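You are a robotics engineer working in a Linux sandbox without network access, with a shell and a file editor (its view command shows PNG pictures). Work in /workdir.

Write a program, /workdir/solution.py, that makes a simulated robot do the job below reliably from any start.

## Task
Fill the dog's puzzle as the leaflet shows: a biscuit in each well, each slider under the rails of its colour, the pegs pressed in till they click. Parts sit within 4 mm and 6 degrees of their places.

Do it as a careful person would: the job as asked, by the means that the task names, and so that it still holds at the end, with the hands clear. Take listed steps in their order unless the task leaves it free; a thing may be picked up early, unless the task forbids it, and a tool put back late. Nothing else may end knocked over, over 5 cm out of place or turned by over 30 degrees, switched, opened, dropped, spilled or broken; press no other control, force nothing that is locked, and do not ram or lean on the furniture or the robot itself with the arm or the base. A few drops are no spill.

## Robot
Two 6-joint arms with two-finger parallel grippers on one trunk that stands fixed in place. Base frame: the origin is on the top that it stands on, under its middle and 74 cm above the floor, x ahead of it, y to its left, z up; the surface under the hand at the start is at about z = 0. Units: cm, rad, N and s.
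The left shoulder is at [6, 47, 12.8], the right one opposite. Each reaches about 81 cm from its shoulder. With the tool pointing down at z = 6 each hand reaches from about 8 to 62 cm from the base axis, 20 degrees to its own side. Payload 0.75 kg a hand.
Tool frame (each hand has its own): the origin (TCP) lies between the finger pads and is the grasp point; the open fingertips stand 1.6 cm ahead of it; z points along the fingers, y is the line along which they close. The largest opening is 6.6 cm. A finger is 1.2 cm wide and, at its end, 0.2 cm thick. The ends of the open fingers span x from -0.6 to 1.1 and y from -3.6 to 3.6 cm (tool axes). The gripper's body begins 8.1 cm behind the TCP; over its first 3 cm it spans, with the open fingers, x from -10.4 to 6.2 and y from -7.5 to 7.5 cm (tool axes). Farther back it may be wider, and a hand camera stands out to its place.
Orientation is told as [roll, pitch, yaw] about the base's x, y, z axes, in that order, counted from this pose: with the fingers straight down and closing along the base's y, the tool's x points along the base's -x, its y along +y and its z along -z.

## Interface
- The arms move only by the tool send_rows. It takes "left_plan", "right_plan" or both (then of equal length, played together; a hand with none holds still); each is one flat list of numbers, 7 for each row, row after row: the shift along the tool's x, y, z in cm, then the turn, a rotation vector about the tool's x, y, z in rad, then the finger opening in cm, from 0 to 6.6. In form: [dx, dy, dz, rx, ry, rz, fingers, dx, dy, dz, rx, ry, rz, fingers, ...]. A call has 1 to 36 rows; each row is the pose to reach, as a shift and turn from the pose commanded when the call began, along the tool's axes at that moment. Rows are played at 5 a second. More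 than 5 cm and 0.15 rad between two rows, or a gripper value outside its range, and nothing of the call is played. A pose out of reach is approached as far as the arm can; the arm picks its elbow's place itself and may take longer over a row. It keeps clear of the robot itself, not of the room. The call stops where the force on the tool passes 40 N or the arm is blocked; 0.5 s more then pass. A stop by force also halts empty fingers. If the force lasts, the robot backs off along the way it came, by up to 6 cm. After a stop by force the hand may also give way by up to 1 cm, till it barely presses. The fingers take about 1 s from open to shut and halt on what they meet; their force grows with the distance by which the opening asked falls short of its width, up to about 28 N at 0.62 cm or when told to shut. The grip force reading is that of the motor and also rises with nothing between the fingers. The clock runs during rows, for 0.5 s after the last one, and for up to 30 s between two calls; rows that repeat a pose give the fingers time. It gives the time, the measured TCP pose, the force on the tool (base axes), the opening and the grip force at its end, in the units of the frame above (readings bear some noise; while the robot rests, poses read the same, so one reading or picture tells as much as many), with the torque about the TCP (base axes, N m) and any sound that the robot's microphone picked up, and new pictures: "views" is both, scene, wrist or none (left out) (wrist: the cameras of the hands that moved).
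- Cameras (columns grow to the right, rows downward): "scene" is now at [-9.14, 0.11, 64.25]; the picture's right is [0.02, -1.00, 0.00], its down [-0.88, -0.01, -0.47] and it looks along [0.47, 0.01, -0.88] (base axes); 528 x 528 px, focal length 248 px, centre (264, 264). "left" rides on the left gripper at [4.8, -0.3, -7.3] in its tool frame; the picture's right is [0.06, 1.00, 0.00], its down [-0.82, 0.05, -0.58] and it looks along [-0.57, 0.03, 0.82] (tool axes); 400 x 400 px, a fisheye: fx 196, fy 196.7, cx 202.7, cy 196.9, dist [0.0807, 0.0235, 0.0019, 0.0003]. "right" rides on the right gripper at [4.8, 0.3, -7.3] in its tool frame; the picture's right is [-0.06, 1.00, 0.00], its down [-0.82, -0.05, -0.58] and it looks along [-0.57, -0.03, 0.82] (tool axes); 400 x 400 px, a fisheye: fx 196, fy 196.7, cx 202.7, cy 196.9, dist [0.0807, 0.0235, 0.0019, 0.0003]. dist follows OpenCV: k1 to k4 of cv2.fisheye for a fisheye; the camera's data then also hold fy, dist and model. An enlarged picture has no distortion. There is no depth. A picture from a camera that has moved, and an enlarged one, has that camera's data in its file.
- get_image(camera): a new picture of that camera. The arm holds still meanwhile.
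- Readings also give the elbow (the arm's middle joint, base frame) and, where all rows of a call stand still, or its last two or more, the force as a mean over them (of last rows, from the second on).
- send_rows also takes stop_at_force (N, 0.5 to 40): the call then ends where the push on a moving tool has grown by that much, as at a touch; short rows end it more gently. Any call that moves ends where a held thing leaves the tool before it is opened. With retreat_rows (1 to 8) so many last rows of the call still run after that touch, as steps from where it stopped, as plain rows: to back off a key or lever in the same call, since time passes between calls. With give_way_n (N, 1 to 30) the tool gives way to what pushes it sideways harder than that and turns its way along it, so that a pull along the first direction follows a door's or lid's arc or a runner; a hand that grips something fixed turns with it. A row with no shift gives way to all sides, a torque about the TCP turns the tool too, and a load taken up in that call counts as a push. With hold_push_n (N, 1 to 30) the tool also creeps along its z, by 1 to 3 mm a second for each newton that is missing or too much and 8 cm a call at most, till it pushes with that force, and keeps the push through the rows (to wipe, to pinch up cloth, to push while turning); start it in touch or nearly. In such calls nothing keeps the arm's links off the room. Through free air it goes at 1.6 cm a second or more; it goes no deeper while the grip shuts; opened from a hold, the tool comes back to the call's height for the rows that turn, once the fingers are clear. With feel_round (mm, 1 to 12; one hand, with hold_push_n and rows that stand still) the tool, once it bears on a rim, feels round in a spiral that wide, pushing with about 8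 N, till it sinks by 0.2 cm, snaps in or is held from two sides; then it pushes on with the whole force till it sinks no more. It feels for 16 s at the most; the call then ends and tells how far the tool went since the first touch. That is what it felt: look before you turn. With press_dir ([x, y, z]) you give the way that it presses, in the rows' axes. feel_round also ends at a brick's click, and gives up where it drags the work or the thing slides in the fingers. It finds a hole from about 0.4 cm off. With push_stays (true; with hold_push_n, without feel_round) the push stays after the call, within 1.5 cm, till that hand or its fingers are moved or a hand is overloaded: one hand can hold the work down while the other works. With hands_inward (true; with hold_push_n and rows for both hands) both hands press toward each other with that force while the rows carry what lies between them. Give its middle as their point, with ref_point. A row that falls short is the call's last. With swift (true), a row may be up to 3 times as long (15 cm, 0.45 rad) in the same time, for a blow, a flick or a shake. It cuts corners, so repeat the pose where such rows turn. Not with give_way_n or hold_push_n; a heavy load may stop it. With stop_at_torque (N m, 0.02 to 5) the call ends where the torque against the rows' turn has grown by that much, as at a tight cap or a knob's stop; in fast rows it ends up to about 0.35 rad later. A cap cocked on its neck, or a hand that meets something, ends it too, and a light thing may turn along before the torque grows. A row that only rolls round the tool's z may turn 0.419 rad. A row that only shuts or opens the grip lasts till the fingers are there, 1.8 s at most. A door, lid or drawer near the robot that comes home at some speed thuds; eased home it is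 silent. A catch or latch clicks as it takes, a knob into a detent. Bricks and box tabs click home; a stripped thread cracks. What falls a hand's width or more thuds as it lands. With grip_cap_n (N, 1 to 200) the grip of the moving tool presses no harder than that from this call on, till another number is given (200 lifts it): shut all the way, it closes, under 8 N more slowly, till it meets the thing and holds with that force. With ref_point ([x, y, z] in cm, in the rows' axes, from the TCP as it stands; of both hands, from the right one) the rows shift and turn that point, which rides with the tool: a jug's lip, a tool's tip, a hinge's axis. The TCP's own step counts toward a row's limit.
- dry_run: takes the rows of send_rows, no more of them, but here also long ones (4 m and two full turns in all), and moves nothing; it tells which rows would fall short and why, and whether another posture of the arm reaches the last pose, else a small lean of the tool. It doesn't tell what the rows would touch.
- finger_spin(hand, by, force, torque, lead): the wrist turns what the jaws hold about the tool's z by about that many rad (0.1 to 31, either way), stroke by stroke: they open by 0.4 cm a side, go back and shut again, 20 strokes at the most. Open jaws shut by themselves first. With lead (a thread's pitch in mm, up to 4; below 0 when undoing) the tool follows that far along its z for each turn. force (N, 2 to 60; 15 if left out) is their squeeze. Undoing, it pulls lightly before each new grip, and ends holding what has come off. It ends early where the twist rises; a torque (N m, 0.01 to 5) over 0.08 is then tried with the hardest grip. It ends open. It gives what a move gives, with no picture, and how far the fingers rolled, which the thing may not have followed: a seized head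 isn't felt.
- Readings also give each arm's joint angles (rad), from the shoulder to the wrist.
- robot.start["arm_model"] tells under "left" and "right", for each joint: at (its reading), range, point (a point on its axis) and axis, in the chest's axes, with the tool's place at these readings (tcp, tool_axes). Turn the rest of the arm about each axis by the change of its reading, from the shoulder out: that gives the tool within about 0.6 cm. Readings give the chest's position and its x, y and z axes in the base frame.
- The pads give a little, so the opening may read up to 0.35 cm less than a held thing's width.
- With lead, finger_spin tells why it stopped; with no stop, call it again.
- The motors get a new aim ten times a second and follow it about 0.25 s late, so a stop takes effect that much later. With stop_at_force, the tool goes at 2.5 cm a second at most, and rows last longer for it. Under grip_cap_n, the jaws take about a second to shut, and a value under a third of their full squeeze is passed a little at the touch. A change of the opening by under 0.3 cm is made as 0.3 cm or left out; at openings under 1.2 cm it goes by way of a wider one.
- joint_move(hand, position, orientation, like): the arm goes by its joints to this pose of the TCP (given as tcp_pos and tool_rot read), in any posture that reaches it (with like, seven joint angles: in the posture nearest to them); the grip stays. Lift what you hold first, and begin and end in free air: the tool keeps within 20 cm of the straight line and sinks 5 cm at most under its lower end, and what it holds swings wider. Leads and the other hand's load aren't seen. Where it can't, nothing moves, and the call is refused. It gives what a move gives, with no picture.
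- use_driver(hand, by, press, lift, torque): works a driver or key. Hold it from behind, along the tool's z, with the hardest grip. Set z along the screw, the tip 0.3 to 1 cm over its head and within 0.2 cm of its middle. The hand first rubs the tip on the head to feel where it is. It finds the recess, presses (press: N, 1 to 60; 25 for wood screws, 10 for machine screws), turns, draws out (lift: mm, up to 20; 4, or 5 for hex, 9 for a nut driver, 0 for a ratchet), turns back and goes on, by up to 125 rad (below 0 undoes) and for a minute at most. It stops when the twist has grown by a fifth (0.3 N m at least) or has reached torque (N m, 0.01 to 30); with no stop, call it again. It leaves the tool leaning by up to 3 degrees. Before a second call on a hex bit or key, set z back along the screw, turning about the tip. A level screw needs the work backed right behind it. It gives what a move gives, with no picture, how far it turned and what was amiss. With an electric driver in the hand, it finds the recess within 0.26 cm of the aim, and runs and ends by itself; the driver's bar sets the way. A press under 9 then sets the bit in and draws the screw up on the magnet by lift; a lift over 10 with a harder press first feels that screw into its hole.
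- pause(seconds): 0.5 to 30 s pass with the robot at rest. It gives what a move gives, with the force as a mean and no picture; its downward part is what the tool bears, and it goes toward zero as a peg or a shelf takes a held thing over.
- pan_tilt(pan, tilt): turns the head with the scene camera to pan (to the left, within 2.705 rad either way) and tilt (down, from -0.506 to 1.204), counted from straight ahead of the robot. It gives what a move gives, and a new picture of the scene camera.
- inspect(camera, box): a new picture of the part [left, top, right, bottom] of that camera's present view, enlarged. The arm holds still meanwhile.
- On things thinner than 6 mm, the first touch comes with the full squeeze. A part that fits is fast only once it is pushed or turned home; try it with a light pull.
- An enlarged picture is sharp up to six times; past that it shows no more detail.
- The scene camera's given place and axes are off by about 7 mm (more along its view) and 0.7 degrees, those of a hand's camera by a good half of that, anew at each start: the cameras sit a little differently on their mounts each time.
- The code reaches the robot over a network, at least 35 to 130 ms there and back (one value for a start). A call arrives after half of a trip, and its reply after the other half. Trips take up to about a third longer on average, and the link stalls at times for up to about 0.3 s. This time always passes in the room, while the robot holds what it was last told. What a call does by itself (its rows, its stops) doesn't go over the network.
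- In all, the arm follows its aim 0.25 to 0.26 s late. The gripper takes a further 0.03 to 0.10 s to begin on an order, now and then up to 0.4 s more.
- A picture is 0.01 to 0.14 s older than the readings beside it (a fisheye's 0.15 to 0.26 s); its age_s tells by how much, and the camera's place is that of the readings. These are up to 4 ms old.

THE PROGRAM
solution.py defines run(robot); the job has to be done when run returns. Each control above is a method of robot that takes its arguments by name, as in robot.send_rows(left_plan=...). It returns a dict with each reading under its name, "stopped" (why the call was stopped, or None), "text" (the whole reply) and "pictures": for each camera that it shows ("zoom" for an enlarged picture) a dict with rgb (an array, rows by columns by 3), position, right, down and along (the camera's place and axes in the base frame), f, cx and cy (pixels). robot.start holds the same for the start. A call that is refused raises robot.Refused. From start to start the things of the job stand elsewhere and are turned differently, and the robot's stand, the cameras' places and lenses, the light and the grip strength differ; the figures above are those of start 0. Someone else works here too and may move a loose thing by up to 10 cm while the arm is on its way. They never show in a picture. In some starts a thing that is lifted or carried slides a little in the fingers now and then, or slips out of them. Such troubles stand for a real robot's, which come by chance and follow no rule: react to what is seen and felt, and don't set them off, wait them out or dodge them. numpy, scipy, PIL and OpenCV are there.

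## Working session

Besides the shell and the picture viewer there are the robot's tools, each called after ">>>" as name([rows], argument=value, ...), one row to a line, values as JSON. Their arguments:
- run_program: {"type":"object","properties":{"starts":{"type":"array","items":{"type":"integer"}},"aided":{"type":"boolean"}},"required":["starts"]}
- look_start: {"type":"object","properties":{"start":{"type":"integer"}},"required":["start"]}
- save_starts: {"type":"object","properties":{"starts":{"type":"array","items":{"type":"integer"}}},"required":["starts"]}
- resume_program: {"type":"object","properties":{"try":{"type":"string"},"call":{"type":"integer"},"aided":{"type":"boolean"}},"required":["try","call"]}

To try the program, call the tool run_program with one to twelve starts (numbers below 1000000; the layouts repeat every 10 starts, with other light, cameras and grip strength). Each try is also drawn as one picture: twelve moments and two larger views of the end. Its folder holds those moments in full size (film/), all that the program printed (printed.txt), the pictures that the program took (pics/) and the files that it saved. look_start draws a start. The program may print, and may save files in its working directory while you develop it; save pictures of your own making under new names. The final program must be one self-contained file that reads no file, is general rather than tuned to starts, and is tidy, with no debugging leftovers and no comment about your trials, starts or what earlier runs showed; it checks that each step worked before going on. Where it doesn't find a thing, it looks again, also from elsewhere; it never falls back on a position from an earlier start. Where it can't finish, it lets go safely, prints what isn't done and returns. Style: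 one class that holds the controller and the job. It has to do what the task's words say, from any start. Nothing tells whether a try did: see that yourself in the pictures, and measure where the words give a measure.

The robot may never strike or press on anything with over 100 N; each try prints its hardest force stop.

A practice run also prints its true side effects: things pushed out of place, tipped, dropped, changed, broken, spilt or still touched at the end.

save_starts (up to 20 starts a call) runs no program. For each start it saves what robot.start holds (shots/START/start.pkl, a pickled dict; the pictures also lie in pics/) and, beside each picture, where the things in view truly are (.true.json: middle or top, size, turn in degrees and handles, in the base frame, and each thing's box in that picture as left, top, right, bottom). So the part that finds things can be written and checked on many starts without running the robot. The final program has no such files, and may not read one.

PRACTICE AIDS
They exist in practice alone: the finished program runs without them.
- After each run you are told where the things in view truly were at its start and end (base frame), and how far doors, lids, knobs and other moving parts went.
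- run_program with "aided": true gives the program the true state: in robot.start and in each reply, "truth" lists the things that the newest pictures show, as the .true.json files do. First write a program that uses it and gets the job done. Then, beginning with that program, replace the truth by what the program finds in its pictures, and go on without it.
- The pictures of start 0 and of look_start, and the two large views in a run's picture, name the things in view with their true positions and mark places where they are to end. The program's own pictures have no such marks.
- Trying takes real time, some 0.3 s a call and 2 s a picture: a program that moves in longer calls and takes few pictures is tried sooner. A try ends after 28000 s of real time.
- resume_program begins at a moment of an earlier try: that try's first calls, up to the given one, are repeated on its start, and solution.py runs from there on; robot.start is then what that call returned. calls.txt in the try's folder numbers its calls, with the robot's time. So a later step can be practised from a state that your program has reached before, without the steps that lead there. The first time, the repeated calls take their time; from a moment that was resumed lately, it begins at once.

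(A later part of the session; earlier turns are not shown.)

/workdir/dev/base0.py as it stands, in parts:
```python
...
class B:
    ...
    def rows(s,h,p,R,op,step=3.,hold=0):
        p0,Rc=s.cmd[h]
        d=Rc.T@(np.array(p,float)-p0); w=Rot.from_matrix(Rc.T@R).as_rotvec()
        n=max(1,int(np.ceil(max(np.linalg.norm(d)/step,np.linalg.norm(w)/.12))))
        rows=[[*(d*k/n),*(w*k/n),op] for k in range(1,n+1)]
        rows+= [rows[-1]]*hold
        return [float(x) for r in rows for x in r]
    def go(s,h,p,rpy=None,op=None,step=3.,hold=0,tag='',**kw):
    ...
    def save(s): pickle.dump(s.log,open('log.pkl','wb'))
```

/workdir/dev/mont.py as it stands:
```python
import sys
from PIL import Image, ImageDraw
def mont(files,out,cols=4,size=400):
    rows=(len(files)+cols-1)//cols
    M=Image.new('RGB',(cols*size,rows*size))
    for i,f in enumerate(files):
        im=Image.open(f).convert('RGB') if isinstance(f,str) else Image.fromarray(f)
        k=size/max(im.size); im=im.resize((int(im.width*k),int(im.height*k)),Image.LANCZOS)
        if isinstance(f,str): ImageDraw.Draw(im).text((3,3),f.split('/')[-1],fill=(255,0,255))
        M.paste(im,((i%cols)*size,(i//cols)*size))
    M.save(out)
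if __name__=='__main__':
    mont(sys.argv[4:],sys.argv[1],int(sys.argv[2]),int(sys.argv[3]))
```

View /workdir/pics/a.png

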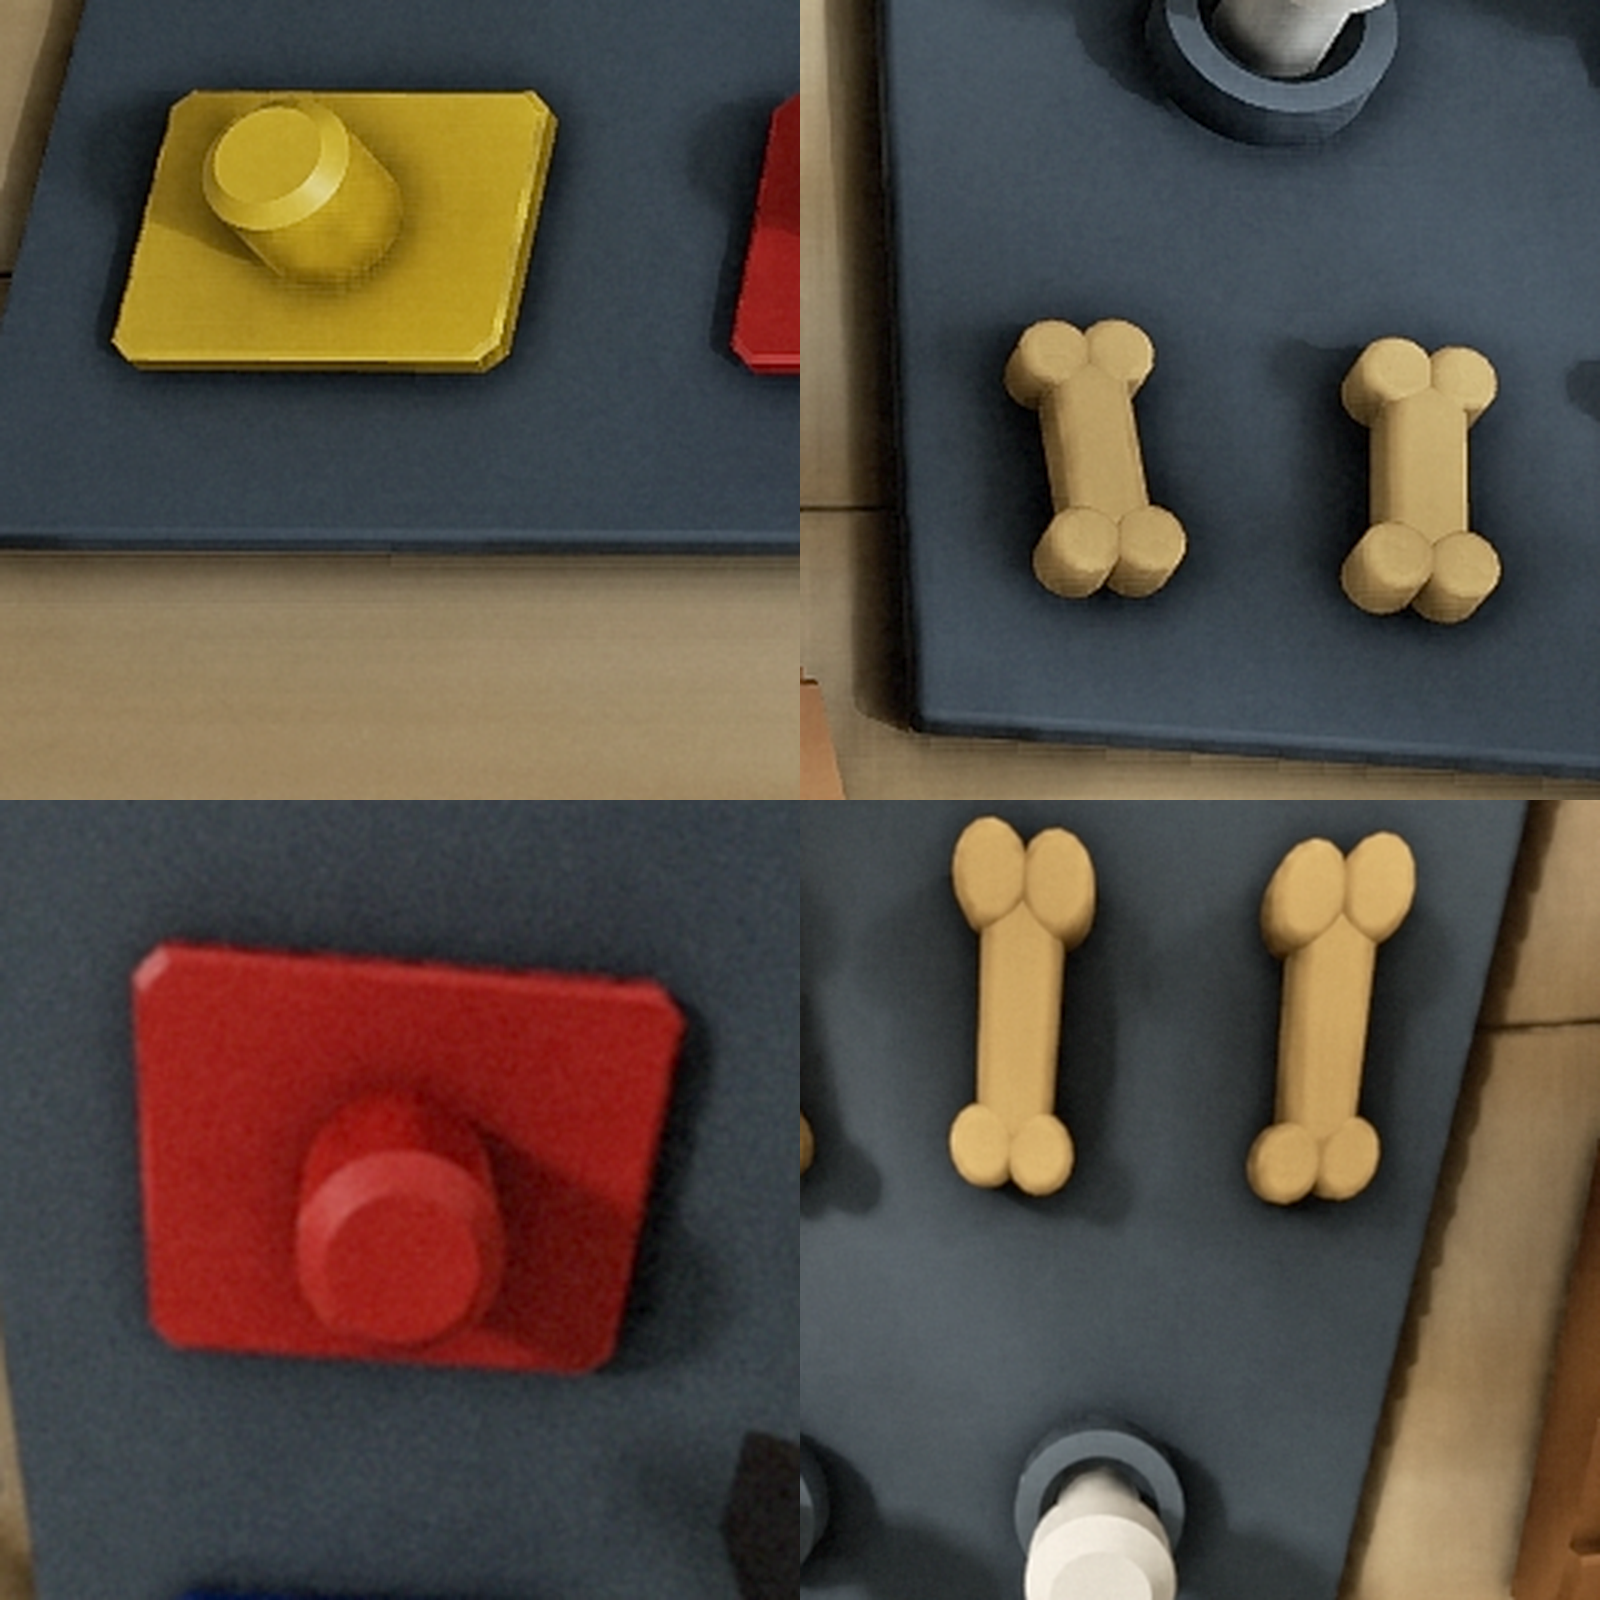

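```bash
cd /workdir; cat > dev/kin0.py <<'EOF'
import numpy as np, pickle
from scipy.spatial.transform import Rotation as Rot
np.set_printoptions(precision=3,suppress=True,linewidth=170)
R0=np.diag([-1.,1,-1])
def Rof(rpy): return Rot.from_euler('xyz',rpy).as_matrix()@R0
JI=[0,1,3,4,5,6]
def arm(start,h):
    m=start['arm_model'][h]; c=np.array(start['chest position'])
    ax=np.array(m['axis'])[JI]; ax/=np.linalg.norm(ax,axis=1)[:,None]
    T=np.eye(4); T[:3,:3]=Rot.from_matrix(np.array(m['tool_axes']).T).as_matrix(); T[:3,3]=m['tcp']+c
    return dict(at=np.array(m['at'])[JI],pt=np.array(m['point'])[JI]+c,ax=ax,T=T)
def fk(a,q):
    M=np.eye(4); P=[];A=[]
    for p,w,d in zip(a['pt'],a['ax'],q-a['at']):
        P.append(M[:3,:3]@p+M[:3,3]); A.append(M[:3,:3]@w)
        S=np.eye(4); S[:3,:3]=Rot.from_rotvec(w*d).as_matrix(); S[:3,3]=p-S[:3,:3]@p
        M=M@S
    T=M@a['T']; P=np.array(P);A=np.array(A)
    return T,np.vstack([np.cross(A,T[:3,3]-P).T,A.T])
def ik(a,T,q):
    q=np.array(q,float)
    for i in range(30):
        C,J=fk(a,q); e=np.r_[T[:3,3]-C[:3,3],Rot.from_matrix(T[:3,:3]@C[:3,:3].T).as_rotvec()]
        d=np.linalg.solve(J,e); q+=d*min(1,.3/max(1e-9,abs(d).max()))
        if abs(d).max()<1e-7: break
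    return q
def pose(p,rpy):
    T=np.eye(4);T[:3,:3]=Rof(rpy);T[:3,3]=p;return T
def read(r,h): return pose(r[h+'_tcp_pos'],r[h+'_tool_rot'])
EOF
cat > /tmp/a.py <<'EOF'
import sys; sys.path.insert(0,'dev')
from kin0 import *
L=pickle.load(open('runs/003_start0/log.pkl','rb'))
st=L[0][1]
cm=[('right',[24,-20,24],0),('right',[24,-1,16],0),('right',[24,-4,9],0),('right',[21,0,14],1.57),('right',[17,-3,8],1.57),('right',[20,-3,14],1.57),('right',[22,-25,14],0)]+[('right',[19.6,-24.8,7],0)]*5+[('right',[22,-25,16],0),('right',[27.4,-23.7,11],0),('right',[27.4,-28,20],0),('left',[26,26,14],0),('left',[20,21.9,8],0),('left',[20,21.9,14],-1.57),('left',[18,7,12],-1.57)]
G=[r for t,r in L if t=='go']
prev={}
for (h,p,y),r in zip(cm,G):
    a=arm(st,h); q=np.array(r[h+'_joint angles'])[JI]
    T,J=fk(a,q); qm=ik(a,read(r,h),q); qc=ik(a,pose(p,[0,0,y]),q)
    tau=J.T@np.r_[np.array(r[h+'_wrist_force'])/100,r[h+'_wrist_torque']]
    print(h[0],'fkerr',(T[:3,3]-r[h+'_tcp_pos']).round(2),'dq',np.sign(qc-prev.get(h,a['at'])).astype(int),'c-q',((qc-qm)*1000).round(1),'tau',tau.round(2)); prev[h]=qc
print([k for k in L[1][1]]); print([k for k in G[0]]); print(G[0]['truth'] if 'truth' in G[0] else None)
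EOF
python3 /tmp/a.py; ls -la --time-style=full-iso runs/003_start0 | head
```

```text
r fkerr [0.02 0.01 0.05] dq [ 1  1  1  1 -1  1] c-q [ 0.3  8.8  5.5  1.4 -7.4 -1.7] tau [-0.12 -0.49 -0.53 -0.07  0.03 -0.01]
r fkerr [ 0.   -0.01 -0.06] dq [ 1  1 -1  1 -1  1] c-q [ 1.7  3.  -9.   3.7  2.   1.6] tau [0.36 0.7  1.68 0.17 1.04 0.  ]
r fkerr [-0.02  0.02 -0.01] dq [-1 -1  1  1 -1 -1] c-q [ -3.3 -39.3  17.6   4.2 -14.5  -8.3] tau [ 0.22 -0.36 -1.79  0.13 -1.13  0.02]
r fkerr [ 0.05 -0.01  0.  ] dq [ 1  1 -1 -1  1 -1] c-q [ 1.2  2.  -4.6  8.2 -0.1 -7.4] tau [-0.44  0.29  1.72 -0.14  1.25  0.01]
r fkerr [ 0.01  0.02 -0.02] dq [ 1 -1  1  1 -1  1] c-q [ -0.8 -38.6  16.3  11.8 -14.2  -3.8] tau [-0.01 -0.   -1.72 -0.04 -1.18 -0.03]
r fkerr [-0.04  0.02  0.05] dq [-1 -1 -1 -1  1 -1] c-q [ -6.5 -35.1  -2.8  10.7  -2.8  -7.4] tau [-0.15  1.13  0.68 -0.03 -0.08  0.05]
r fkerr [ 0.03 -0.02 -0.01] dq [-1 -1  1  1 -1  1] c-q [ -6.  -17.1   5.5   5.8   0.7   2.2] tau [ 0.29  0.3  -0.65  0.16 -0.49 -0.01]
r fkerr [-0.01  0.02  0.01] dq [ 1  1  1  1 -1  1] c-q [ 2.5 11.6  6.2  6.7 -6.1  1.9] tau [-0.31 -0.49 -0.91 -0.24 -0.18 -0.04]
r fkerr [-0.04 -0.03 -0.02] dq [ 1  1  0 -1 -1  1] c-q [-0.   5.5  2.6  7.3 -0.9 -1. ] tau [-0.27 -0.34 -0.4  -0.24  0.07 -0.03]
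r fkerr [ 0.01 -0.03  0.  ] dq [ 1  1 -1 -1  1  1] c-q [ 0.9  4.4  2.6  3.2 -1.8  2.2] tau [ 0.07 -0.55 -0.68  0.    0.01 -0.02]
r fkerr [0.02 0.01 0.02] dq [-1  1  1  1 -1 -1] c-q [ 1.3  6.4 -1.1  4.8  5.4  1.7] tau [-0.67 -0.24 -0.38 -0.39  0.    0.01]
r fkerr [-0.03 -0.02 -0.02] dq [ 1 -1  1 -1  1  1] c-q [ -2.4   6.1  -1.2   9.8   4.7 -12.8] tau [ 0.01 -0.25 -0.32  0.05 -0.13  0.03]
r fkerr [ 0.04 -0.02 -0.  ] dq [-1 -1 -1 -1  1 -1] c-q [ -4.5 -12.8 -15.7   6.1  11.7  -6.1] tau [-0.01  0.54  0.25 -0.05 -0.3  -0.02]
r fkerr [ 0.03 -0.    0.06] dq [-1  1 -1 -1 -1 -1] c-q [ -7.1  14.  -11.3   6.2  -3.   -9.6] tau [ 0.39  0.38  1.52  0.2   0.87 -0.  ]
r fkerr [ 0.03 -0.01  0.  ] dq [-1 -1 -1 -1  1 -1] c-q [ -5.6 -14.  -12.1   3.1   8.6  -5.9] tau [-0.29  0.59  0.24 -0.2  -0.33  0.03]
l fkerr [ 0.02  0.02 -0.03] dq [ 1 -1  1  1 -1  1] c-q [-4.3  8.9  3.5  9.2 -4.2 -9.1] tau [-0.1  -0.37 -0.9  -0.07 -0.23 -0.01]
l fkerr [ 0.01  0.   -0.04] dq [ 1  1  1  1 -1  1] c-q [-0.3  6.4  4.7 16.2 -3.4 -9.4] tau [ 0.03 -0.56 -0.66  0.02  0.02 -0.01]
l fkerr [ 0.04 -0.02  0.01] dq [ 1 -1 -1 -1  1 -1] c-q [ -8.  -20.8 -14.9  17.5   7.  -17.9] tau [-0.05  0.82  0.74 -0.01 -0.14  0.01]
l fkerr [-0.01 -0.04 -0.03] dq [ 1  1 -1  1  1  1] c-q [ -3.3   2.2 -19.1  21.4   4.1  -6.4] tau [-0.14  0.48  1.41 -0.06  0.68 -0.02]
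['stopped', 'text', '6.00 times; it has an f, cx and cy of its own', 'truth', 'pictures']
['stopped', 'text', 't', 'left_tcp_pos', 'left_tool_rot', 'left_wrist_force', 'left_wrist_torque', 'left_opening', 'left_gripper_force', 'left_joint angles', 'left_elbow', 'right_tcp_pos', 'right_tool_rot', 'right_wrist_force', 'right_wrist_torque', 'right_opening', 'right_gripper_force', 'right_joint angles', 'right_elbow', "right joints allow a turn about the tool's z of", 'chest position', 'chest axes', 'head pan, tilt', 'truth', 'pictures']
[{'name': 'dog puzzle board', 'centre': [20.5, -0.9, 1.7], 'size': [27.0, 17.0, 3.5], 'yaw': -84.0, 'tilt': 0, 'foot_top_z': [0.0, 3.5]}, {'name': 'bone biscuit', 'centre': [19.9, -19.9, 1.6], 'size': [4.2, 2.0, 1.3], 'yaw': 1.0, 'tilt': 0, 'foot_top_z': [0.9, 2.2]}, {'name': 'red slider', 'centre': [20.0, 21.9, 2.4], 'size': [6.0, 4.6, 3.0], 'yaw': -90.0, 'tilt': 0, 'foot_top_z': [0.9, 3.9]}, {'name': 'bone biscuit', 'centre': [19.6, -24.8, 1.6], 'size': [4.2, 2.0, 1.3], 'yaw': -9.0, 'tilt': 0, 'foot_top_z': [0.9, 2.2]}, {'name': 'yellow slider', 'centre': [20.0, 31.5, 2.4], 'size': [6.0, 4.6, 3.0], 'yaw': -90.0, 'tilt': 0, 'foot_top_z': [0.9, 3.9]}, {'name': 'bone biscuit', 'centre': [19.2, -29.7, 1.6], 'size': [4.2, 2.0, 1.3], 'yaw': 1.0, 'tilt': 0, 'foot_top_z': [0.9, 2.2]}, {'name': 'blue slider', 'centre': [29.0, 21.9, 2.4], 'size': [6.0, 4.6, 3.0], 'yaw': -90.0, 'tilt': 0, 'foot_top_z': [0.9, 3.9]}, {'name': 'bone biscuit', 'centre': [18.9, -34.6, 1.6], 'size': [4.2, 2.0, 1.3], 'yaw': -9.0, 'tilt': 0, 'foot_top_z': [0.9, 2.2]}, {'name': 'green slider', 'centre': [29.0, 31.5, 2.4], 'size': [6.0, 4.6, 3.0], 'yaw': -90.0, 'tilt': 0, 'foot_top_z': [0.9, 3.9]}, {'name': 'locking peg', 'centre': [27.4, -23.7, 3.5], 'size': [2.7, 2.7, 5.2], 'yaw':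 -94.0, 'tilt': 0, 'foot_top_z': [0.9, 6.1]}, {'name': 'locking peg', 'centre': [26.9, -31.7, 3.5], 'size': [2.7, 2.7, 5.2], 'yaw': -94.0, 'tilt': 0, 'foot_top_z': [0.9, 6.1]}, {'name': 'locking peg', 'centre': [33.9, -24.2, 3.5], 'size': [2.7, 2.7, 5.2], 'yaw': -94.0, 'tilt': 0, 'foot_top_z': [0.9, 6.1]}, {'name': 'locking peg', 'centre': [33.4, -32.2, 3.5], 'size': [2.7, 2.7, 5.2], 'yaw': -94.0, 'tilt': 0, 'foot_top_z': [0.9, 6.1]}, {'name': 'biscuit board', 'centre': [26.2, -27.7, 1.1], 'size': [20.0, 22.0, 2.1], 'yaw': -94.0, 'tilt': 0, 'foot_top_z': [0.0, 2.1]}, {'name': 'slider board', 'centre': [24.5, 26.7, 0.5], 'size': [20.0, 19.0, 0.9], 'yaw': -90.0, 'tilt': 0, 'foot_top_z': [0.0, 0.9]}, {'name': 'leaflet', 'centre': [49.4, -38.9, 13.3], 'size': [42.0, 19.3, 26.5], 'yaw': -89.0, 'tilt': 0, 'foot_top_z': [0.0, 26.5]}]
total 19964
drwxr-xr-x 4 agent agent     4096 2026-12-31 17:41:17.086758287 +0000 .
drwxr-xr-x 4 agent agent     4096 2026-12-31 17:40:32.294756398 +0000 ..
-rw-r--r-- 1 agent agent      963 1970-01-01 00:00:00.000000000 +0000 calls.txt
drwxr-xr-x 2 agent agent     4096 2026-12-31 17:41:17.078758287 +0000 film
-rw-r--r-- 1 agent agent   941727 1970-01-01 00:00:00.000000000 +0000 film.png
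-rw-r--r-- 1 agent agent 19471884 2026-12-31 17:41:12.322758086 +0000 log.pkl
drwxr-xr-x 2 agent agent     4096 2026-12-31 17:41:12.278613598 +0000 pics
-rw-r--r-- 1 agent agent     2799 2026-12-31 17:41:11.417536452 +0000 printed.txt
-rw-r--r-- 1 agent agent     2936 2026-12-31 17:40:32.299238423 +0000 solution.py
```

```bash
cd /workdir; cat dev/kin0.py dev/base0.py > solution.py; cat >> solution.py <<'EOF'
def run(robot):
    b=B(robot); st=robot.start; out=[]
    h='right'; a=arm(st,h)
    b.go(h,[24,-20,24],[0,0,0])
    b.go(h,[22,0,13],[0.3,0,1.57]) if False else None
    R=Rot.from_euler('x',.3).as_matrix()@Rof([0,0,1.57]); rpy=Rot.from_matrix(R@R0).as_euler('xyz')
    r=b.go(h,[22,1,12],rpy)
    qc=ik(a,pose([22,1,12],rpy),np.array(r[h+'_joint angles'])[JI])
    def goq(q,tag,pic,hold=0):
        T,_=fk(a,q)
        r=robot.send_rows(right_plan=b.rows(h,T[:3,3],T[:3,:3],6.6,hold=hold),views='wrist' if pic else 'none')
        b.cmd[h]=(T[:3,3],T[:3,:3])
        r.pop('truth',None)
        out.append((tag,q.copy(),r))
    for j,(n,s) in enumerate(((8,.005),(10,.006),(8,.006),(8,.008),(8,.008),(6,.01))):
        seq=[1]*n+[-1]*(2*n)+[1]*n
        q=qc.copy()
        for i,d in enumerate(seq):
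            q[j]+=d*s
            goq(q,j,i%2==1)
    for i in range(6): goq(qc,6,False,hold=5)
    for i in range(3): out.append((7,qc.copy(),robot.pause(seconds=2)))
    pickle.dump((st,out),open('log.pkl','wb'))
EOF
```

```text
(no output)
```

>>> run_program(starts=[0])

```text
start 0: the program ran to its end; ended at 180 s after 203 calls; force stops 0; side effects: none; picture: runs/004_start0/film.png
truly, at the start (base frame, cm): dog puzzle board middle [20.5, -0.9, 1.7], turned -84.0 degrees; bone biscuit middle [19.9, -19.9, 1.6], turned 1.0 degrees; red slider middle [20.0, 21.9, 2.4], turned -90.0 degrees; bone biscuit middle [19.6, -24.8, 1.6], turned -9.0 degrees; yellow slider middle [20.0, 31.5, 2.4], turned -90.0 degrees; bone biscuit middle [19.2, -29.7, 1.6], turned 1.0 degrees; blue slider middle [29.0, 21.9, 2.4], turned -90.0 degrees; bone biscuit middle [18.9, -34.6, 1.6], turned -9.0 degrees; green slider middle [29.0, 31.5, 2.4], turned -90.0 degrees; locking peg middle [27.4, -23.7, 3.5], turned -94.0 degrees; locking peg middle [26.9, -31.7, 3.5], turned -94.0 degrees; locking peg middle [33.9, -24.2, 3.5], turned -94.0 degrees; locking peg middle [33.4, -32.2, 3.5], turned -94.0 degrees; slider board middle [24.5, 26.7, 0.5], turned -90.0 degrees; leaflet middle [49.4, -38.9, 13.3], turned -89.0 degrees; biscuit board middle [26.2, -27.7, 1.1], turned -94.0 degrees
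truly, at the end (base frame, cm): dog puzzle board middle [20.5, -0.9, 1.7], turned -84.0 degrees; bone biscuit middle [19.9, -19.9, 1.6], turned 1.0 degrees; red slider middle [20.0, 21.9, 2.4], turned -90.0 degrees; bone biscuit middle [19.6, -24.8, 1.6], turned -9.0 degrees; yellow slider middle [20.0, 31.5, 2.4], turned -90.0 degrees; bone biscuit middle [19.2, -29.7, 1.6], turned 1.0 degrees; blue slider middle [29.0, 21.9, 2.4], turned -90.0 degrees; bone biscuit middle [18.9, -34.6, 1.6], turned -9.0 degrees; green slider middle [29.0, 31.5, 2.4], turned -90.0 degrees; locking peg middle [27.4, -23.7, 3.5], turned -94.0 degrees; locking peg middle [26.9, -31.7, 3.5], turned -94.0 degrees; locking peg middle [33.9, -24.2, 3.5], turned -94.0 degrees; locking peg middle [33.4, -32.2, 3.5], turned -94.0 degrees; slider board middle [24.5, 26.7, 0.5], turned -90.0 degrees; biscuit board middle [26.2, -27.7, 1.1], turned -94.0 degrees
 right t 1.8 cmd [ 24 -20  24] err [-0.05 -0.2   0.43] [ 0.4 -0.4  0.1] F [0.5, 0.0, 1.9] op 6.6 0.1 
 right t 5.2 cmd [22  1 12] err [ 0.13 -0.34 -0.1 ] [-0.8 -0.5 -0.4] F [-2.2, -3.8, -0.4] op 6.6 0.0
```

```bash
cd /workdir; python3 -c "import matplotlib; print(matplotlib.__version__)"; cat > /tmp/a.py <<'EOF'
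import sys; sys.path.insert(0,'dev')
from kin0 import *
st,out=pickle.load(open('runs/004_start0/log.pkl','rb'))
a=arm(st,'right'); h='right'
q0=out[-1][1]; print(q0)
for k,(j,qc,r) in enumerate(out):
    q=np.array(r[h+'_joint angles'])[JI]
    qm=ik(a,read(r,h),q)
    if j in(1,2,6,7) or k%3==0: print(j,'%4.0f'%((qc-q0)[min(j,5)]*1000),' '.join('%6.1f'%x for x in (qm-q0)*1000),r[h+'_wrist_force'])
EOF
python3 /tmp/a.py
```

```text
[ 1.208  0.357  1.475  0.122  1.032 -0.411]
0    5    6.7   -2.5    4.6  -16.9    2.5   12.9 [-0.3, -2.1, 0.2]
0   20   20.6    0.3    0.7  -12.2    3.2    8.6 [-0.6, -2.0, 0.5]
0   35   33.7    0.9   -0.4   -9.3    3.7    6.3 [-1.0, -1.4, -0.5]
0   30   36.7    1.7   -1.6  -13.9    4.6    6.8 [-0.8, -2.1, 0.7]
0   15   19.7    2.6   -2.5  -12.4    5.0    7.9 [0.2, 0.6, 1.2]
0    0    6.4    2.6   -0.8  -13.6    1.9    7.1 [0.3, -0.1, 0.1]
0  -15  -12.9    3.6   -1.7   -7.5    4.0    1.7 [-1.6, -2.9, -1.4]
0  -30  -25.4    3.9   -2.7   -9.2    5.1    3.2 [-0.9, -0.9, -0.8]
0  -35  -35.6    3.2   -0.4  -10.7    1.8    3.7 [-1.4, -2.2, 0.3]
0  -20  -19.1    4.8   -2.5  -12.5    4.0    6.9 [-0.1, -0.3, 0.3]
0   -5   -4.7    4.2   -1.0  -15.3    2.0   10.5 [-0.7, -0.8, 0.5]
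1    6   -1.7    5.0   -2.0   -7.8    3.8    4.9 [-0.2, -1.4, 1.5]
1   12    1.1   10.1   -0.1  -13.7   -1.1    7.9 [-0.8, -4.3, -0.2]
1   18    0.2   13.9   -3.8  -10.5    3.2    5.5 [0.7, 0.0, 1.0]
1   24    1.3   20.8   -1.5  -13.0    0.6    8.8 [-1.0, -1.5, 1.0]
1   30    0.9   24.2   -0.4  -11.5   -0.2    6.3 [0.0, -0.9, 1.9]
1   36    0.9   38.8   -3.5   -9.2    6.3    7.0 [-2.1, -4.4, -1.5]
1   42    0.9   40.0   -1.7   -9.0   -1.1    5.6 [-1.1, -2.9, 0.7]
1   48    0.9   43.9   -1.3   -8.4    0.3    6.8 [0.1, -0.9, 1.3]
1   54    0.6   53.2   -3.1   -6.9    5.1    7.1 [-1.7, -4.0, -0.7]
1   60    0.4   55.7   -2.6   -6.7    2.1    6.5 [-0.2, -0.9, 2.4]
1   54    0.8   56.7   -2.3   -8.0    3.6    7.5 [-1.8, -2.7, 0.2]
1   48    0.1   56.8   -3.2   -6.7    7.0    6.3 [-1.9, -4.8, -1.3]
1   42    0.0   56.8   -4.6   -6.8    8.4    6.3 [-1.7, -3.8, -1.6]
1   36    1.1   57.2   -5.6   -9.9    5.7    7.1 [0.2, 1.8, 0.4]
1   30    0.9   56.5   -4.8   -9.9    5.6    6.9 [-0.5, -0.1, -1.3]
1   24    1.5   55.7   -4.2  -11.3    3.2    8.1 [0.9, 2.8, 0.1]
1   18    1.0   56.4   -5.9  -10.9    8.8    7.6 [0.6, 3.0, -1.8]
1   12    1.0   50.0   -4.7  -10.2    6.6    7.7 [0.6, 1.4, -2.6]
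1    6    1.6   44.5   -5.6  -13.1    6.6    7.4 [0.7, 3.6, -2.0]
1    0    2.6   37.1   -6.1  -14.7    6.5    8.9 [1.6, 4.0, -1.0]
1   -6    1.7   29.8   -5.4  -10.9    7.0    7.7 [1.3, 2.8, -0.8]
1  -12    2.8   24.5   -4.5  -11.3    5.8    9.3 [1.0, 3.4, -0.8]
1  -18    3.1   18.1   -5.2  -15.6    3.9   10.5 [1.4, 4.2, -0.9]
1  -24    3.2    9.3   -5.5  -16.7    5.2   10.1 [1.8, 5.1, 0.8]
1  -30    2.9    8.1   -4.5  -15.0    7.2    9.0 [1.7, 2.6, -1.3]
1  -36    2.8    2.9   -3.7  -13.6    6.7   10.6 [0.4, 0.9, -3.1]
1  -42    3.7   -5.3   -4.4  -17.4    6.7   10.4 [2.0, 3.3, -1.4]
1  -48    3.2  -11.1   -3.7  -13.0    5.9   10.2 [1.1, 4.1, -1.6]
1  -54    2.8  -17.0   -4.8  -10.1    6.5    9.1 [1.5, 4.0, -0.2]
1  -60    4.1  -23.9   -5.0  -16.5    3.8   11.5 [1.6, 4.4, -0.4]
1  -54    3.4  -25.1   -4.5  -16.0    1.5   10.7 [1.6, 5.0, 0.9]
1  -48    3.3  -26.0   -3.2  -12.5    0.1   10.7 [1.1, 3.9, 0.6]
1  -42    2.5  -25.0   -3.6  -10.5    1.3    8.8 [0.3, 0.5, -1.3]
1  -36    3.1  -25.8   -2.5  -12.9    1.2    9.7 [-1.7, -3.0, -1.3]
1  -30    3.4  -24.6   -4.4  -14.0    3.7   10.6 [0.5, 0.9, 0.7]
1  -24    3.1  -21.6   -3.9  -10.9    6.7    9.2 [-1.7, -4.5, -0.7]
1  -18    2.7  -20.0   -5.0  -10.7    6.3    8.7 [-0.5, -0.7, 1.9]
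1  -12    2.7  -13.5   -4.9   -8.3    2.6    7.8 [-1.2, -1.3, 1.5]
1   -6    2.4   -3.0   -4.4   -8.1    6.7    8.1 [-1.9, -4.0, -1.5]
1    0    2.5   -0.7   -4.0  -12.0    3.6    8.0 [-1.5, -3.3, 0.0]
2    6    2.3   -0.4   -3.8  -10.5    3.7    8.9 [-0.4, 0.2, 1.1]
2   12    2.8    1.7   -2.4  -11.0    6.5    9.2 [-0.4, -0.5, 1.3]
2   18    2.7   -0.1   13.0  -11.1    1.3    9.8 [1.4, 2.1, 0.8]
2   24    2.7    1.1   15.7   -9.6    0.1    8.6 [0.5, 1.2, 2.0]
2   30    2.5    1.0   18.1   -9.2    1.2   10.0 [-0.2, -0.3, 1.2]
2   36    2.3    1.2   26.7   -9.1    1.9    7.9 [-0.7, 0.9, 0.3]
2   42    2.2    2.1   31.1   -9.1    2.0    8.3 [0.7, 0.7, 2.3]
2   48    2.2    2.3   42.2   -9.4    2.4    8.5 [0.6, 1.3, 1.7]
2   42    1.7    3.1   41.6   -8.0    4.8    7.2 [-0.6, -3.4, -0.4]
2   36    2.2    2.5   40.1   -9.5    4.3    8.6 [-0.9, -1.5, 0.3]
2   30    2.0    2.1   32.4   -8.9    5.0    8.9 [-1.5, -4.3, -2.3]
2   24    1.3    3.1   27.9   -7.6    5.8    7.9 [-1.8, -3.5, -0.7]
2   18    1.8    1.3   24.8  -15.1    3.7    9.7 [-1.1, -2.2, -0.7]
2   12    1.8    2.9   17.1  -12.0    3.5    7.7 [-1.1, -4.6, -1.2]
2    6    1.7    2.4   11.5  -12.5    4.1    9.5 [-2.3, -5.8, -1.6]
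2    0    2.0    3.0    5.1  -12.7    5.6    8.5 [-1.9, -4.4, -1.7]
2   -6    2.3    3.5   -2.0  -13.3    4.4    9.7 [-1.4, -3.3, -1.4]
2  -12    2.2    3.5   -7.1  -13.4    4.2   10.2 [-2.1, -4.3, -1.1]
2  -18    1.3    3.9  -11.4  -11.6    4.5    8.9 [-1.0, -3.5, -0.5]
2  -24    1.6    4.3  -18.0   -8.4    3.2    8.2 [-0.7, -3.3, -0.6]
2  -30    2.0    4.2  -25.9   -9.2    3.5    9.8 [-0.9, -4.2, -1.6]
2  -36    1.8    4.6  -26.8  -14.2    2.1    8.4 [-1.4, -3.8, -0.3]
2  -42    1.7    3.6  -29.4  -10.0   -1.4    7.6 [-1.1, -2.0, 0.4]
2  -48    1.8    4.0  -42.0  -11.5    1.8    9.8 [-2.3, -3.7, -1.5]
2  -42    1.3    4.2  -41.4  -10.4   -0.7    8.7 [0.9, 3.2, 1.9]
2  -36    1.3    4.4  -38.5  -15.6   -1.5    9.1 [0.5, 0.3, 0.5]
2  -30    1.5    4.4  -32.4  -15.4   -2.2    8.5 [0.2, 2.0, 2.2]
2  -24    1.6    5.5  -28.6  -13.0   -2.0    7.8 [0.1, 2.2, 1.7]
2  -18    1.0    4.4  -20.5  -11.6   -4.2    7.6 [0.2, 1.0, 1.4]
2  -12    1.1    3.8  -11.7  -10.0   -3.3    8.0 [0.9, 1.5, 1.5]
2   -6    1.1    4.7   -0.7  -10.0   -9.9    8.6 [1.0, 2.3, 1.3]
2    0    2.0    4.8    2.5  -15.7   -5.6   10.2 [1.0, 1.7, 1.2]
3   16    0.6    5.1    2.8   -0.4   -2.8    7.6 [-0.9, -1.1, 0.1]
3   40    0.9    5.5    3.2   25.5   -1.9    3.9 [-0.4, 0.0, 0.3]
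3   64    1.6    5.5    4.4   48.8   -1.5    4.5 [-0.3, 0.6, 0.9]
3   40    0.8    5.2    5.1   28.2   -2.5    4.1 [-0.3, 1.4, 0.7]
3   16    0.3    4.8    5.8    7.6   -2.6    5.8 [-0.8, -1.6, 0.3]
3   -8   -0.5    6.1    3.9  -16.9   -1.3    1.3 [-0.8, -1.1, -0.9]
3  -32    0.0    6.0    3.4  -38.3    1.1    6.0 [-0.7, -2.3, -0.4]
3  -56   -0.4    6.5    1.8  -63.2    0.9    0.8 [-0.8, -2.6, 0.0]
3  -48    0.2    6.5    1.1  -59.2    2.1    1.3 [0.1, -1.1, 1.1]
3  -24   -0.2    6.0    2.7  -32.2   -0.3    2.9 [-0.4, -0.7, -0.2]
3   -0   -0.4    6.7    2.1   -9.5   -1.6    3.5 [-0.5, -0.4, 0.1]
4   24    0.2    6.9    4.5   -6.3   16.5   -0.6 [-0.2, -0.1, -0.1]
4   48   -0.7    6.7    5.9   -9.1   44.9   -1.0 [-0.4, -1.7, -1.1]
4   56   -0.7    6.4    7.1   -7.7   53.1   -0.6 [0.5, 0.0, 0.9]
4   32   -1.2    6.9    4.6   -9.5   33.8   -0.3 [0.0, 1.0, 0.6]
4    8    0.2    6.8    5.1  -11.5    7.6    3.8 [-0.3, -1.2, 0.1]
4  -16   -0.3    6.3    4.3   -9.2  -13.0    2.4 [-0.5, -0.6, -0.4]
4  -40   -0.3    7.7    2.4   -4.6  -32.8   -1.6 [-0.5, -1.2, -0.8]
4  -64   -0.6    7.9    2.5   -7.0  -59.1    0.8 [-1.9, -0.4, 0.9]
4  -40    0.1    7.7    2.5   -9.2  -47.5    2.4 [0.2, 1.5, 0.0]
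4  -16   -0.3    8.4    1.9  -13.2  -17.6    4.6 [-0.7, -1.9, -1.0]
5   10    1.0    7.8    3.4  -12.2   -5.0   13.7 [0.2, 1.3, 0.2]
5   40    0.9    7.4    5.4  -10.1   -3.8   37.4 [0.4, 2.4, 0.8]
5   50    0.9    7.9    3.4   -8.7    1.3   52.1 [-0.6, -1.0, 0.8]
5   20    1.6    7.6    3.7  -10.7    2.0   26.9 [-0.3, -1.9, -0.5]
5  -10    0.9    8.5    2.9   -9.1    0.1  -10.1 [1.3, 2.7, 1.0]
5  -40    1.4    8.3    3.1  -11.0    0.2  -31.6 [0.5, 1.9, 0.4]
5  -50    1.4    7.2    4.6  -14.3    0.3  -49.2 [0.1, 0.3, 0.3]
5  -20   -0.3    7.6    4.8   -6.3   -4.3  -24.3 [-0.2, -0.4, -0.5]
6    0   -0.5    8.5    2.6  -10.3    2.3   -2.2 [-0.4, -0.5, 0.7]
6    0   -0.4    8.8    2.1  -10.3    2.5   -2.1 [0.1, -0.1, 0.1]
6    0    0.1    7.3    4.9  -11.6   -1.5   -1.0 [0.9, -0.2, -0.4]
6    0    0.2    7.6    4.4  -11.6   -1.3   -0.9 [-0.3, -0.5, -0.1]
6    0    0.2    7.9    4.0  -11.6   -1.2   -0.8 [0.7, 0.7, 0.1]
6    0    0.2    7.9    4.0  -11.6   -1.2   -0.8 [0.0, 0.0, 0.6]
7    0    0.3    8.2    3.5  -11.7   -1.0   -0.7 [0.2, -0.2, -0.4]
7    0    0.1    8.3    3.3  -11.0   -0.7   -3.2 [0.1, -0.5, 0.6]
7    0    0.2    8.6    2.8  -11.0   -0.5   -3.1 [-0.2, -0.4, -0.4]Traceback (most recent call last):
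  File "<string>", line 1, in <module>
    import matplotlib; print(matplotlib.__version__)
    ^^^^^^^^^^^^^^^^^
ModuleNotFoundError: No module named 'matplotlib'
```

>>> save_starts(starts=[10,11,12,13,14,15,16,17,18,19,20,21,22,23,24,25,26,27,28,29])

```text
shots/10: start.pkl, pics/000_scene.true.json, pics/000_right.true.json, pics/000_left.true.json
shots/11: start.pkl, pics/000_scene.true.json, pics/000_right.true.json, pics/000_left.true.json
shots/12: start.pkl, pics/000_scene.true.json, pics/000_right.true.json, pics/000_left.true.json
shots/13: start.pkl, pics/000_scene.true.json, pics/000_right.true.json, pics/000_left.true.json
shots/14: start.pkl, pics/000_scene.true.json, pics/000_right.true.json, pics/000_left.true.json
shots/15: start.pkl, pics/000_scene.true.json, pics/000_right.true.json, pics/000_left.true.json
shots/16: start.pkl, pics/000_scene.true.json, pics/000_right.true.json, pics/000_left.true.json
shots/17: start.pkl, pics/000_scene.true.json, pics/000_right.true.json, pics/000_left.true.json
shots/18: start.pkl, pics/000_scene.true.json, pics/000_right.true.json, pics/000_left.true.json
shots/19: start.pkl, pics/000_scene.true.json, pics/000_right.true.json, pics/000_left.true.json
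shots/20: start.pkl, pics/000_scene.true.json, pics/000_right.true.json, pics/000_left.true.json
shots/21: start.pkl, pics/000_scene.true.json, pics/000_right.true.json, pics/000_left.true.json
shots/22: start.pkl, pics/000_scene.true.json, pics/000_right.true.json, pics/000_left.true.json
shots/23: start.pkl, pics/000_scene.true.json, pics/000_right.true.json, pics/000_left.true.json
shots/24: start.pkl, pics/000_scene.true.json, pics/000_right.true.json, pics/000_left.true.json
shots/25: start.pkl, pics/000_scene.true.json, pics/000_right.true.json, pics/000_left.true.json
shots/26: start.pkl, pics/000_scene.true.json, pics/000_right.true.json, pics/000_left.true.json
shots/27: start.pkl, pics/000_scene.true.json, pics/000_right.true.json, pics/000_left.true.json
shots/28: start.pkl, pics/000_scene.true.json, pics/000_right.true.json, pics/000_left.true.json
shots/29: start.pkl, pics/000_scene.true.json, pics/000_right.true.json, pics/000_left.true.json
```

```bash
cd /workdir; cat > /tmp/a.py <<'EOF'
import sys,json; sys.path.insert(0,'dev')
from kin0 import *
from mont import mont
import cv2
ims=[];W=[]
for s in range(30):
    d=pickle.load(open(f'shots/{s}/start.pkl','rb')); im=d['pictures']['scene']['rgb']
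    T=json.load(open(f'shots/{s}/pics/000_scene.true.json'))['things']
    b=[t for t in T if t['name']=='dog puzzle board'][0]
    cx=(b['box'][0]+b['box'][2])//2; cy=(b['box'][1]+b['box'][3])//2
    ims.append(cv2.resize(im[cy-70:cy+50,cx-150:cx+150],None,fx=1.33,fy=1.33))
    W.append(d['pictures']['left']['rgb'][::2,::2]);W.append(d['pictures']['right']['rgb'][::2,::2])
    if s>=10: print(s,b['centre'],b['yaw'],[t['centre'][:2]+[t['yaw']] for t in T if t['name'] in('slider board','biscuit board')],d['left_tcp_pos'],d['right_tcp_pos'])
from PIL import Image
Image.fromarray(np.vstack([np.hstack(ims[i:i+4]) for i in range(0,28,4)])).save('pics/a.png')
Image.fromarray(np.vstack([np.hstack(W[i:i+8]) for i in range(0,40,8)])).save('pics/b.png')
EOF
python3 /tmp/a.py
```

```text
10 [20.5, -0.9, 1.7] -84.0 [[24.5, 26.7, -90.0], [26.2, -27.7, -94.0]] [39.56, 46.98, 20.41] [28.97, -30.21, 32.85]
11 [20.7, 0.8, 1.7] -85.0 [[24.5, 26.7, -90.0], [25.9, -26.9, -90.0]] [28.79, 4.09, 26.56] [32.25, -30.8, 34.87]
12 [25.5, 0.5, 1.7] -96.0 [[26.0, -27.9, -97.0], [24.5, 26.7, -90.0]] [39.56, 47.07, 20.38] [27.48, -22.36, 30.41]
13 [15.8, -1.0, 1.7] -88.0 [[22.4, -27.4, -90.0], [19.5, 26.7, -90.0]] [28.98, 1.41, 22.08] [29.81, -36.31, 26.95]
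14 [25.3, -0.1, 1.7] -95.0 [[27.2, -28.1, -96.0], [24.5, 26.7, -90.0]] [28.93, 2.16, 22.0] [31.33, -27.73, 29.2]
15 [20.0, 0.3, 1.7] -88.0 [[27.2, -28.1, -95.0], [23.5, 27.3, -97.0]] [39.58, 47.08, 21.79] [38.18, -32.86, 22.26]
16 [20.2, -0.2, 1.7] -81.0 [[26.7, -28.2, -98.0], [24.5, 26.7, -90.0]] [35.25, 3.6, 22.01] [37.5, -43.13, 26.92]
17 [25.2, 1.7, 1.7] -90.0 [[26.8, -26.7, -95.0], [24.5, 26.7, -90.0]] [34.79, 6.55, 22.03] [42.7, -34.42, 24.24]
18 [21.5, 0.3, 1.7] -96.0 [[25.6, -27.5, -87.0], [23.9, 27.3, -94.0]] [28.94, 1.78, 21.96] [40.02, -36.15, 24.49]
19 [22.7, -5.4, 1.7] -94.0 [[26.7, -32.2, -90.0], [24.5, 21.7, -90.0]] [39.62, 47.04, 24.29] [38.68, -43.98, 24.85]
20 [20.5, -0.9, 1.7] -84.0 [[26.2, -27.7, -94.0], [24.5, 26.7, -90.0]] [28.95, 1.28, 21.94] [28.14, -31.0, 33.69]
21 [20.7, 0.8, 1.7] -85.0 [[25.9, -26.9, -90.0], [24.5, 26.7, -90.0]] [29.05, -0.32, 21.95] [30.58, -33.24, 32.27]
22 [25.5, 0.5, 1.7] -96.0 [[26.0, -27.9, -97.0], [24.5, 26.7, -90.0]] [29.04, 0.39, 21.9] [33.02, -25.65, 25.51]
23 [15.8, -1.0, 1.7] -88.0 [[22.4, -27.4, -90.0], [19.5, 26.7, -90.0]] [28.99, 1.14, 22.03] [33.24, -37.99, 31.04]
24 [25.3, -0.1, 1.7] -95.0 [[27.2, -28.1, -96.0], [24.5, 26.7, -90.0]] [29.04, -0.17, 21.98] [32.25, -35.55, 26.48]
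25 [20.0, 0.3, 1.7] -88.0 [[27.2, -28.1, -95.0], [23.5, 27.3, -97.0]] [29.02, -0.61, 22.0] [27.62, -22.18, 32.74]
26 [20.2, -0.2, 1.7] -81.0 [[26.7, -28.2, -98.0], [24.5, 26.7, -90.0]] [39.62, 46.99, 20.53] [31.73, -27.28, 30.82]
27 [25.2, 1.7, 1.7] -90.0 [[26.8, -26.7, -95.0], [24.5, 26.7, -90.0]] [28.98, -0.03, 21.97] [37.67, -35.14, 28.94]
28 [21.5, 0.3, 1.7] -96.0 [[25.6, -27.5, -87.0], [23.9, 27.3, -94.0]] [35.27, 3.59, 21.95] [30.97, -36.38, 24.66]
29 [22.7, -5.4, 1.7] -94.0 [[26.7, -32.2, -90.0], [24.5, 21.7, -90.0]] [39.68, 47.03, 27.95] [36.65, -44.27, 28.49]
```

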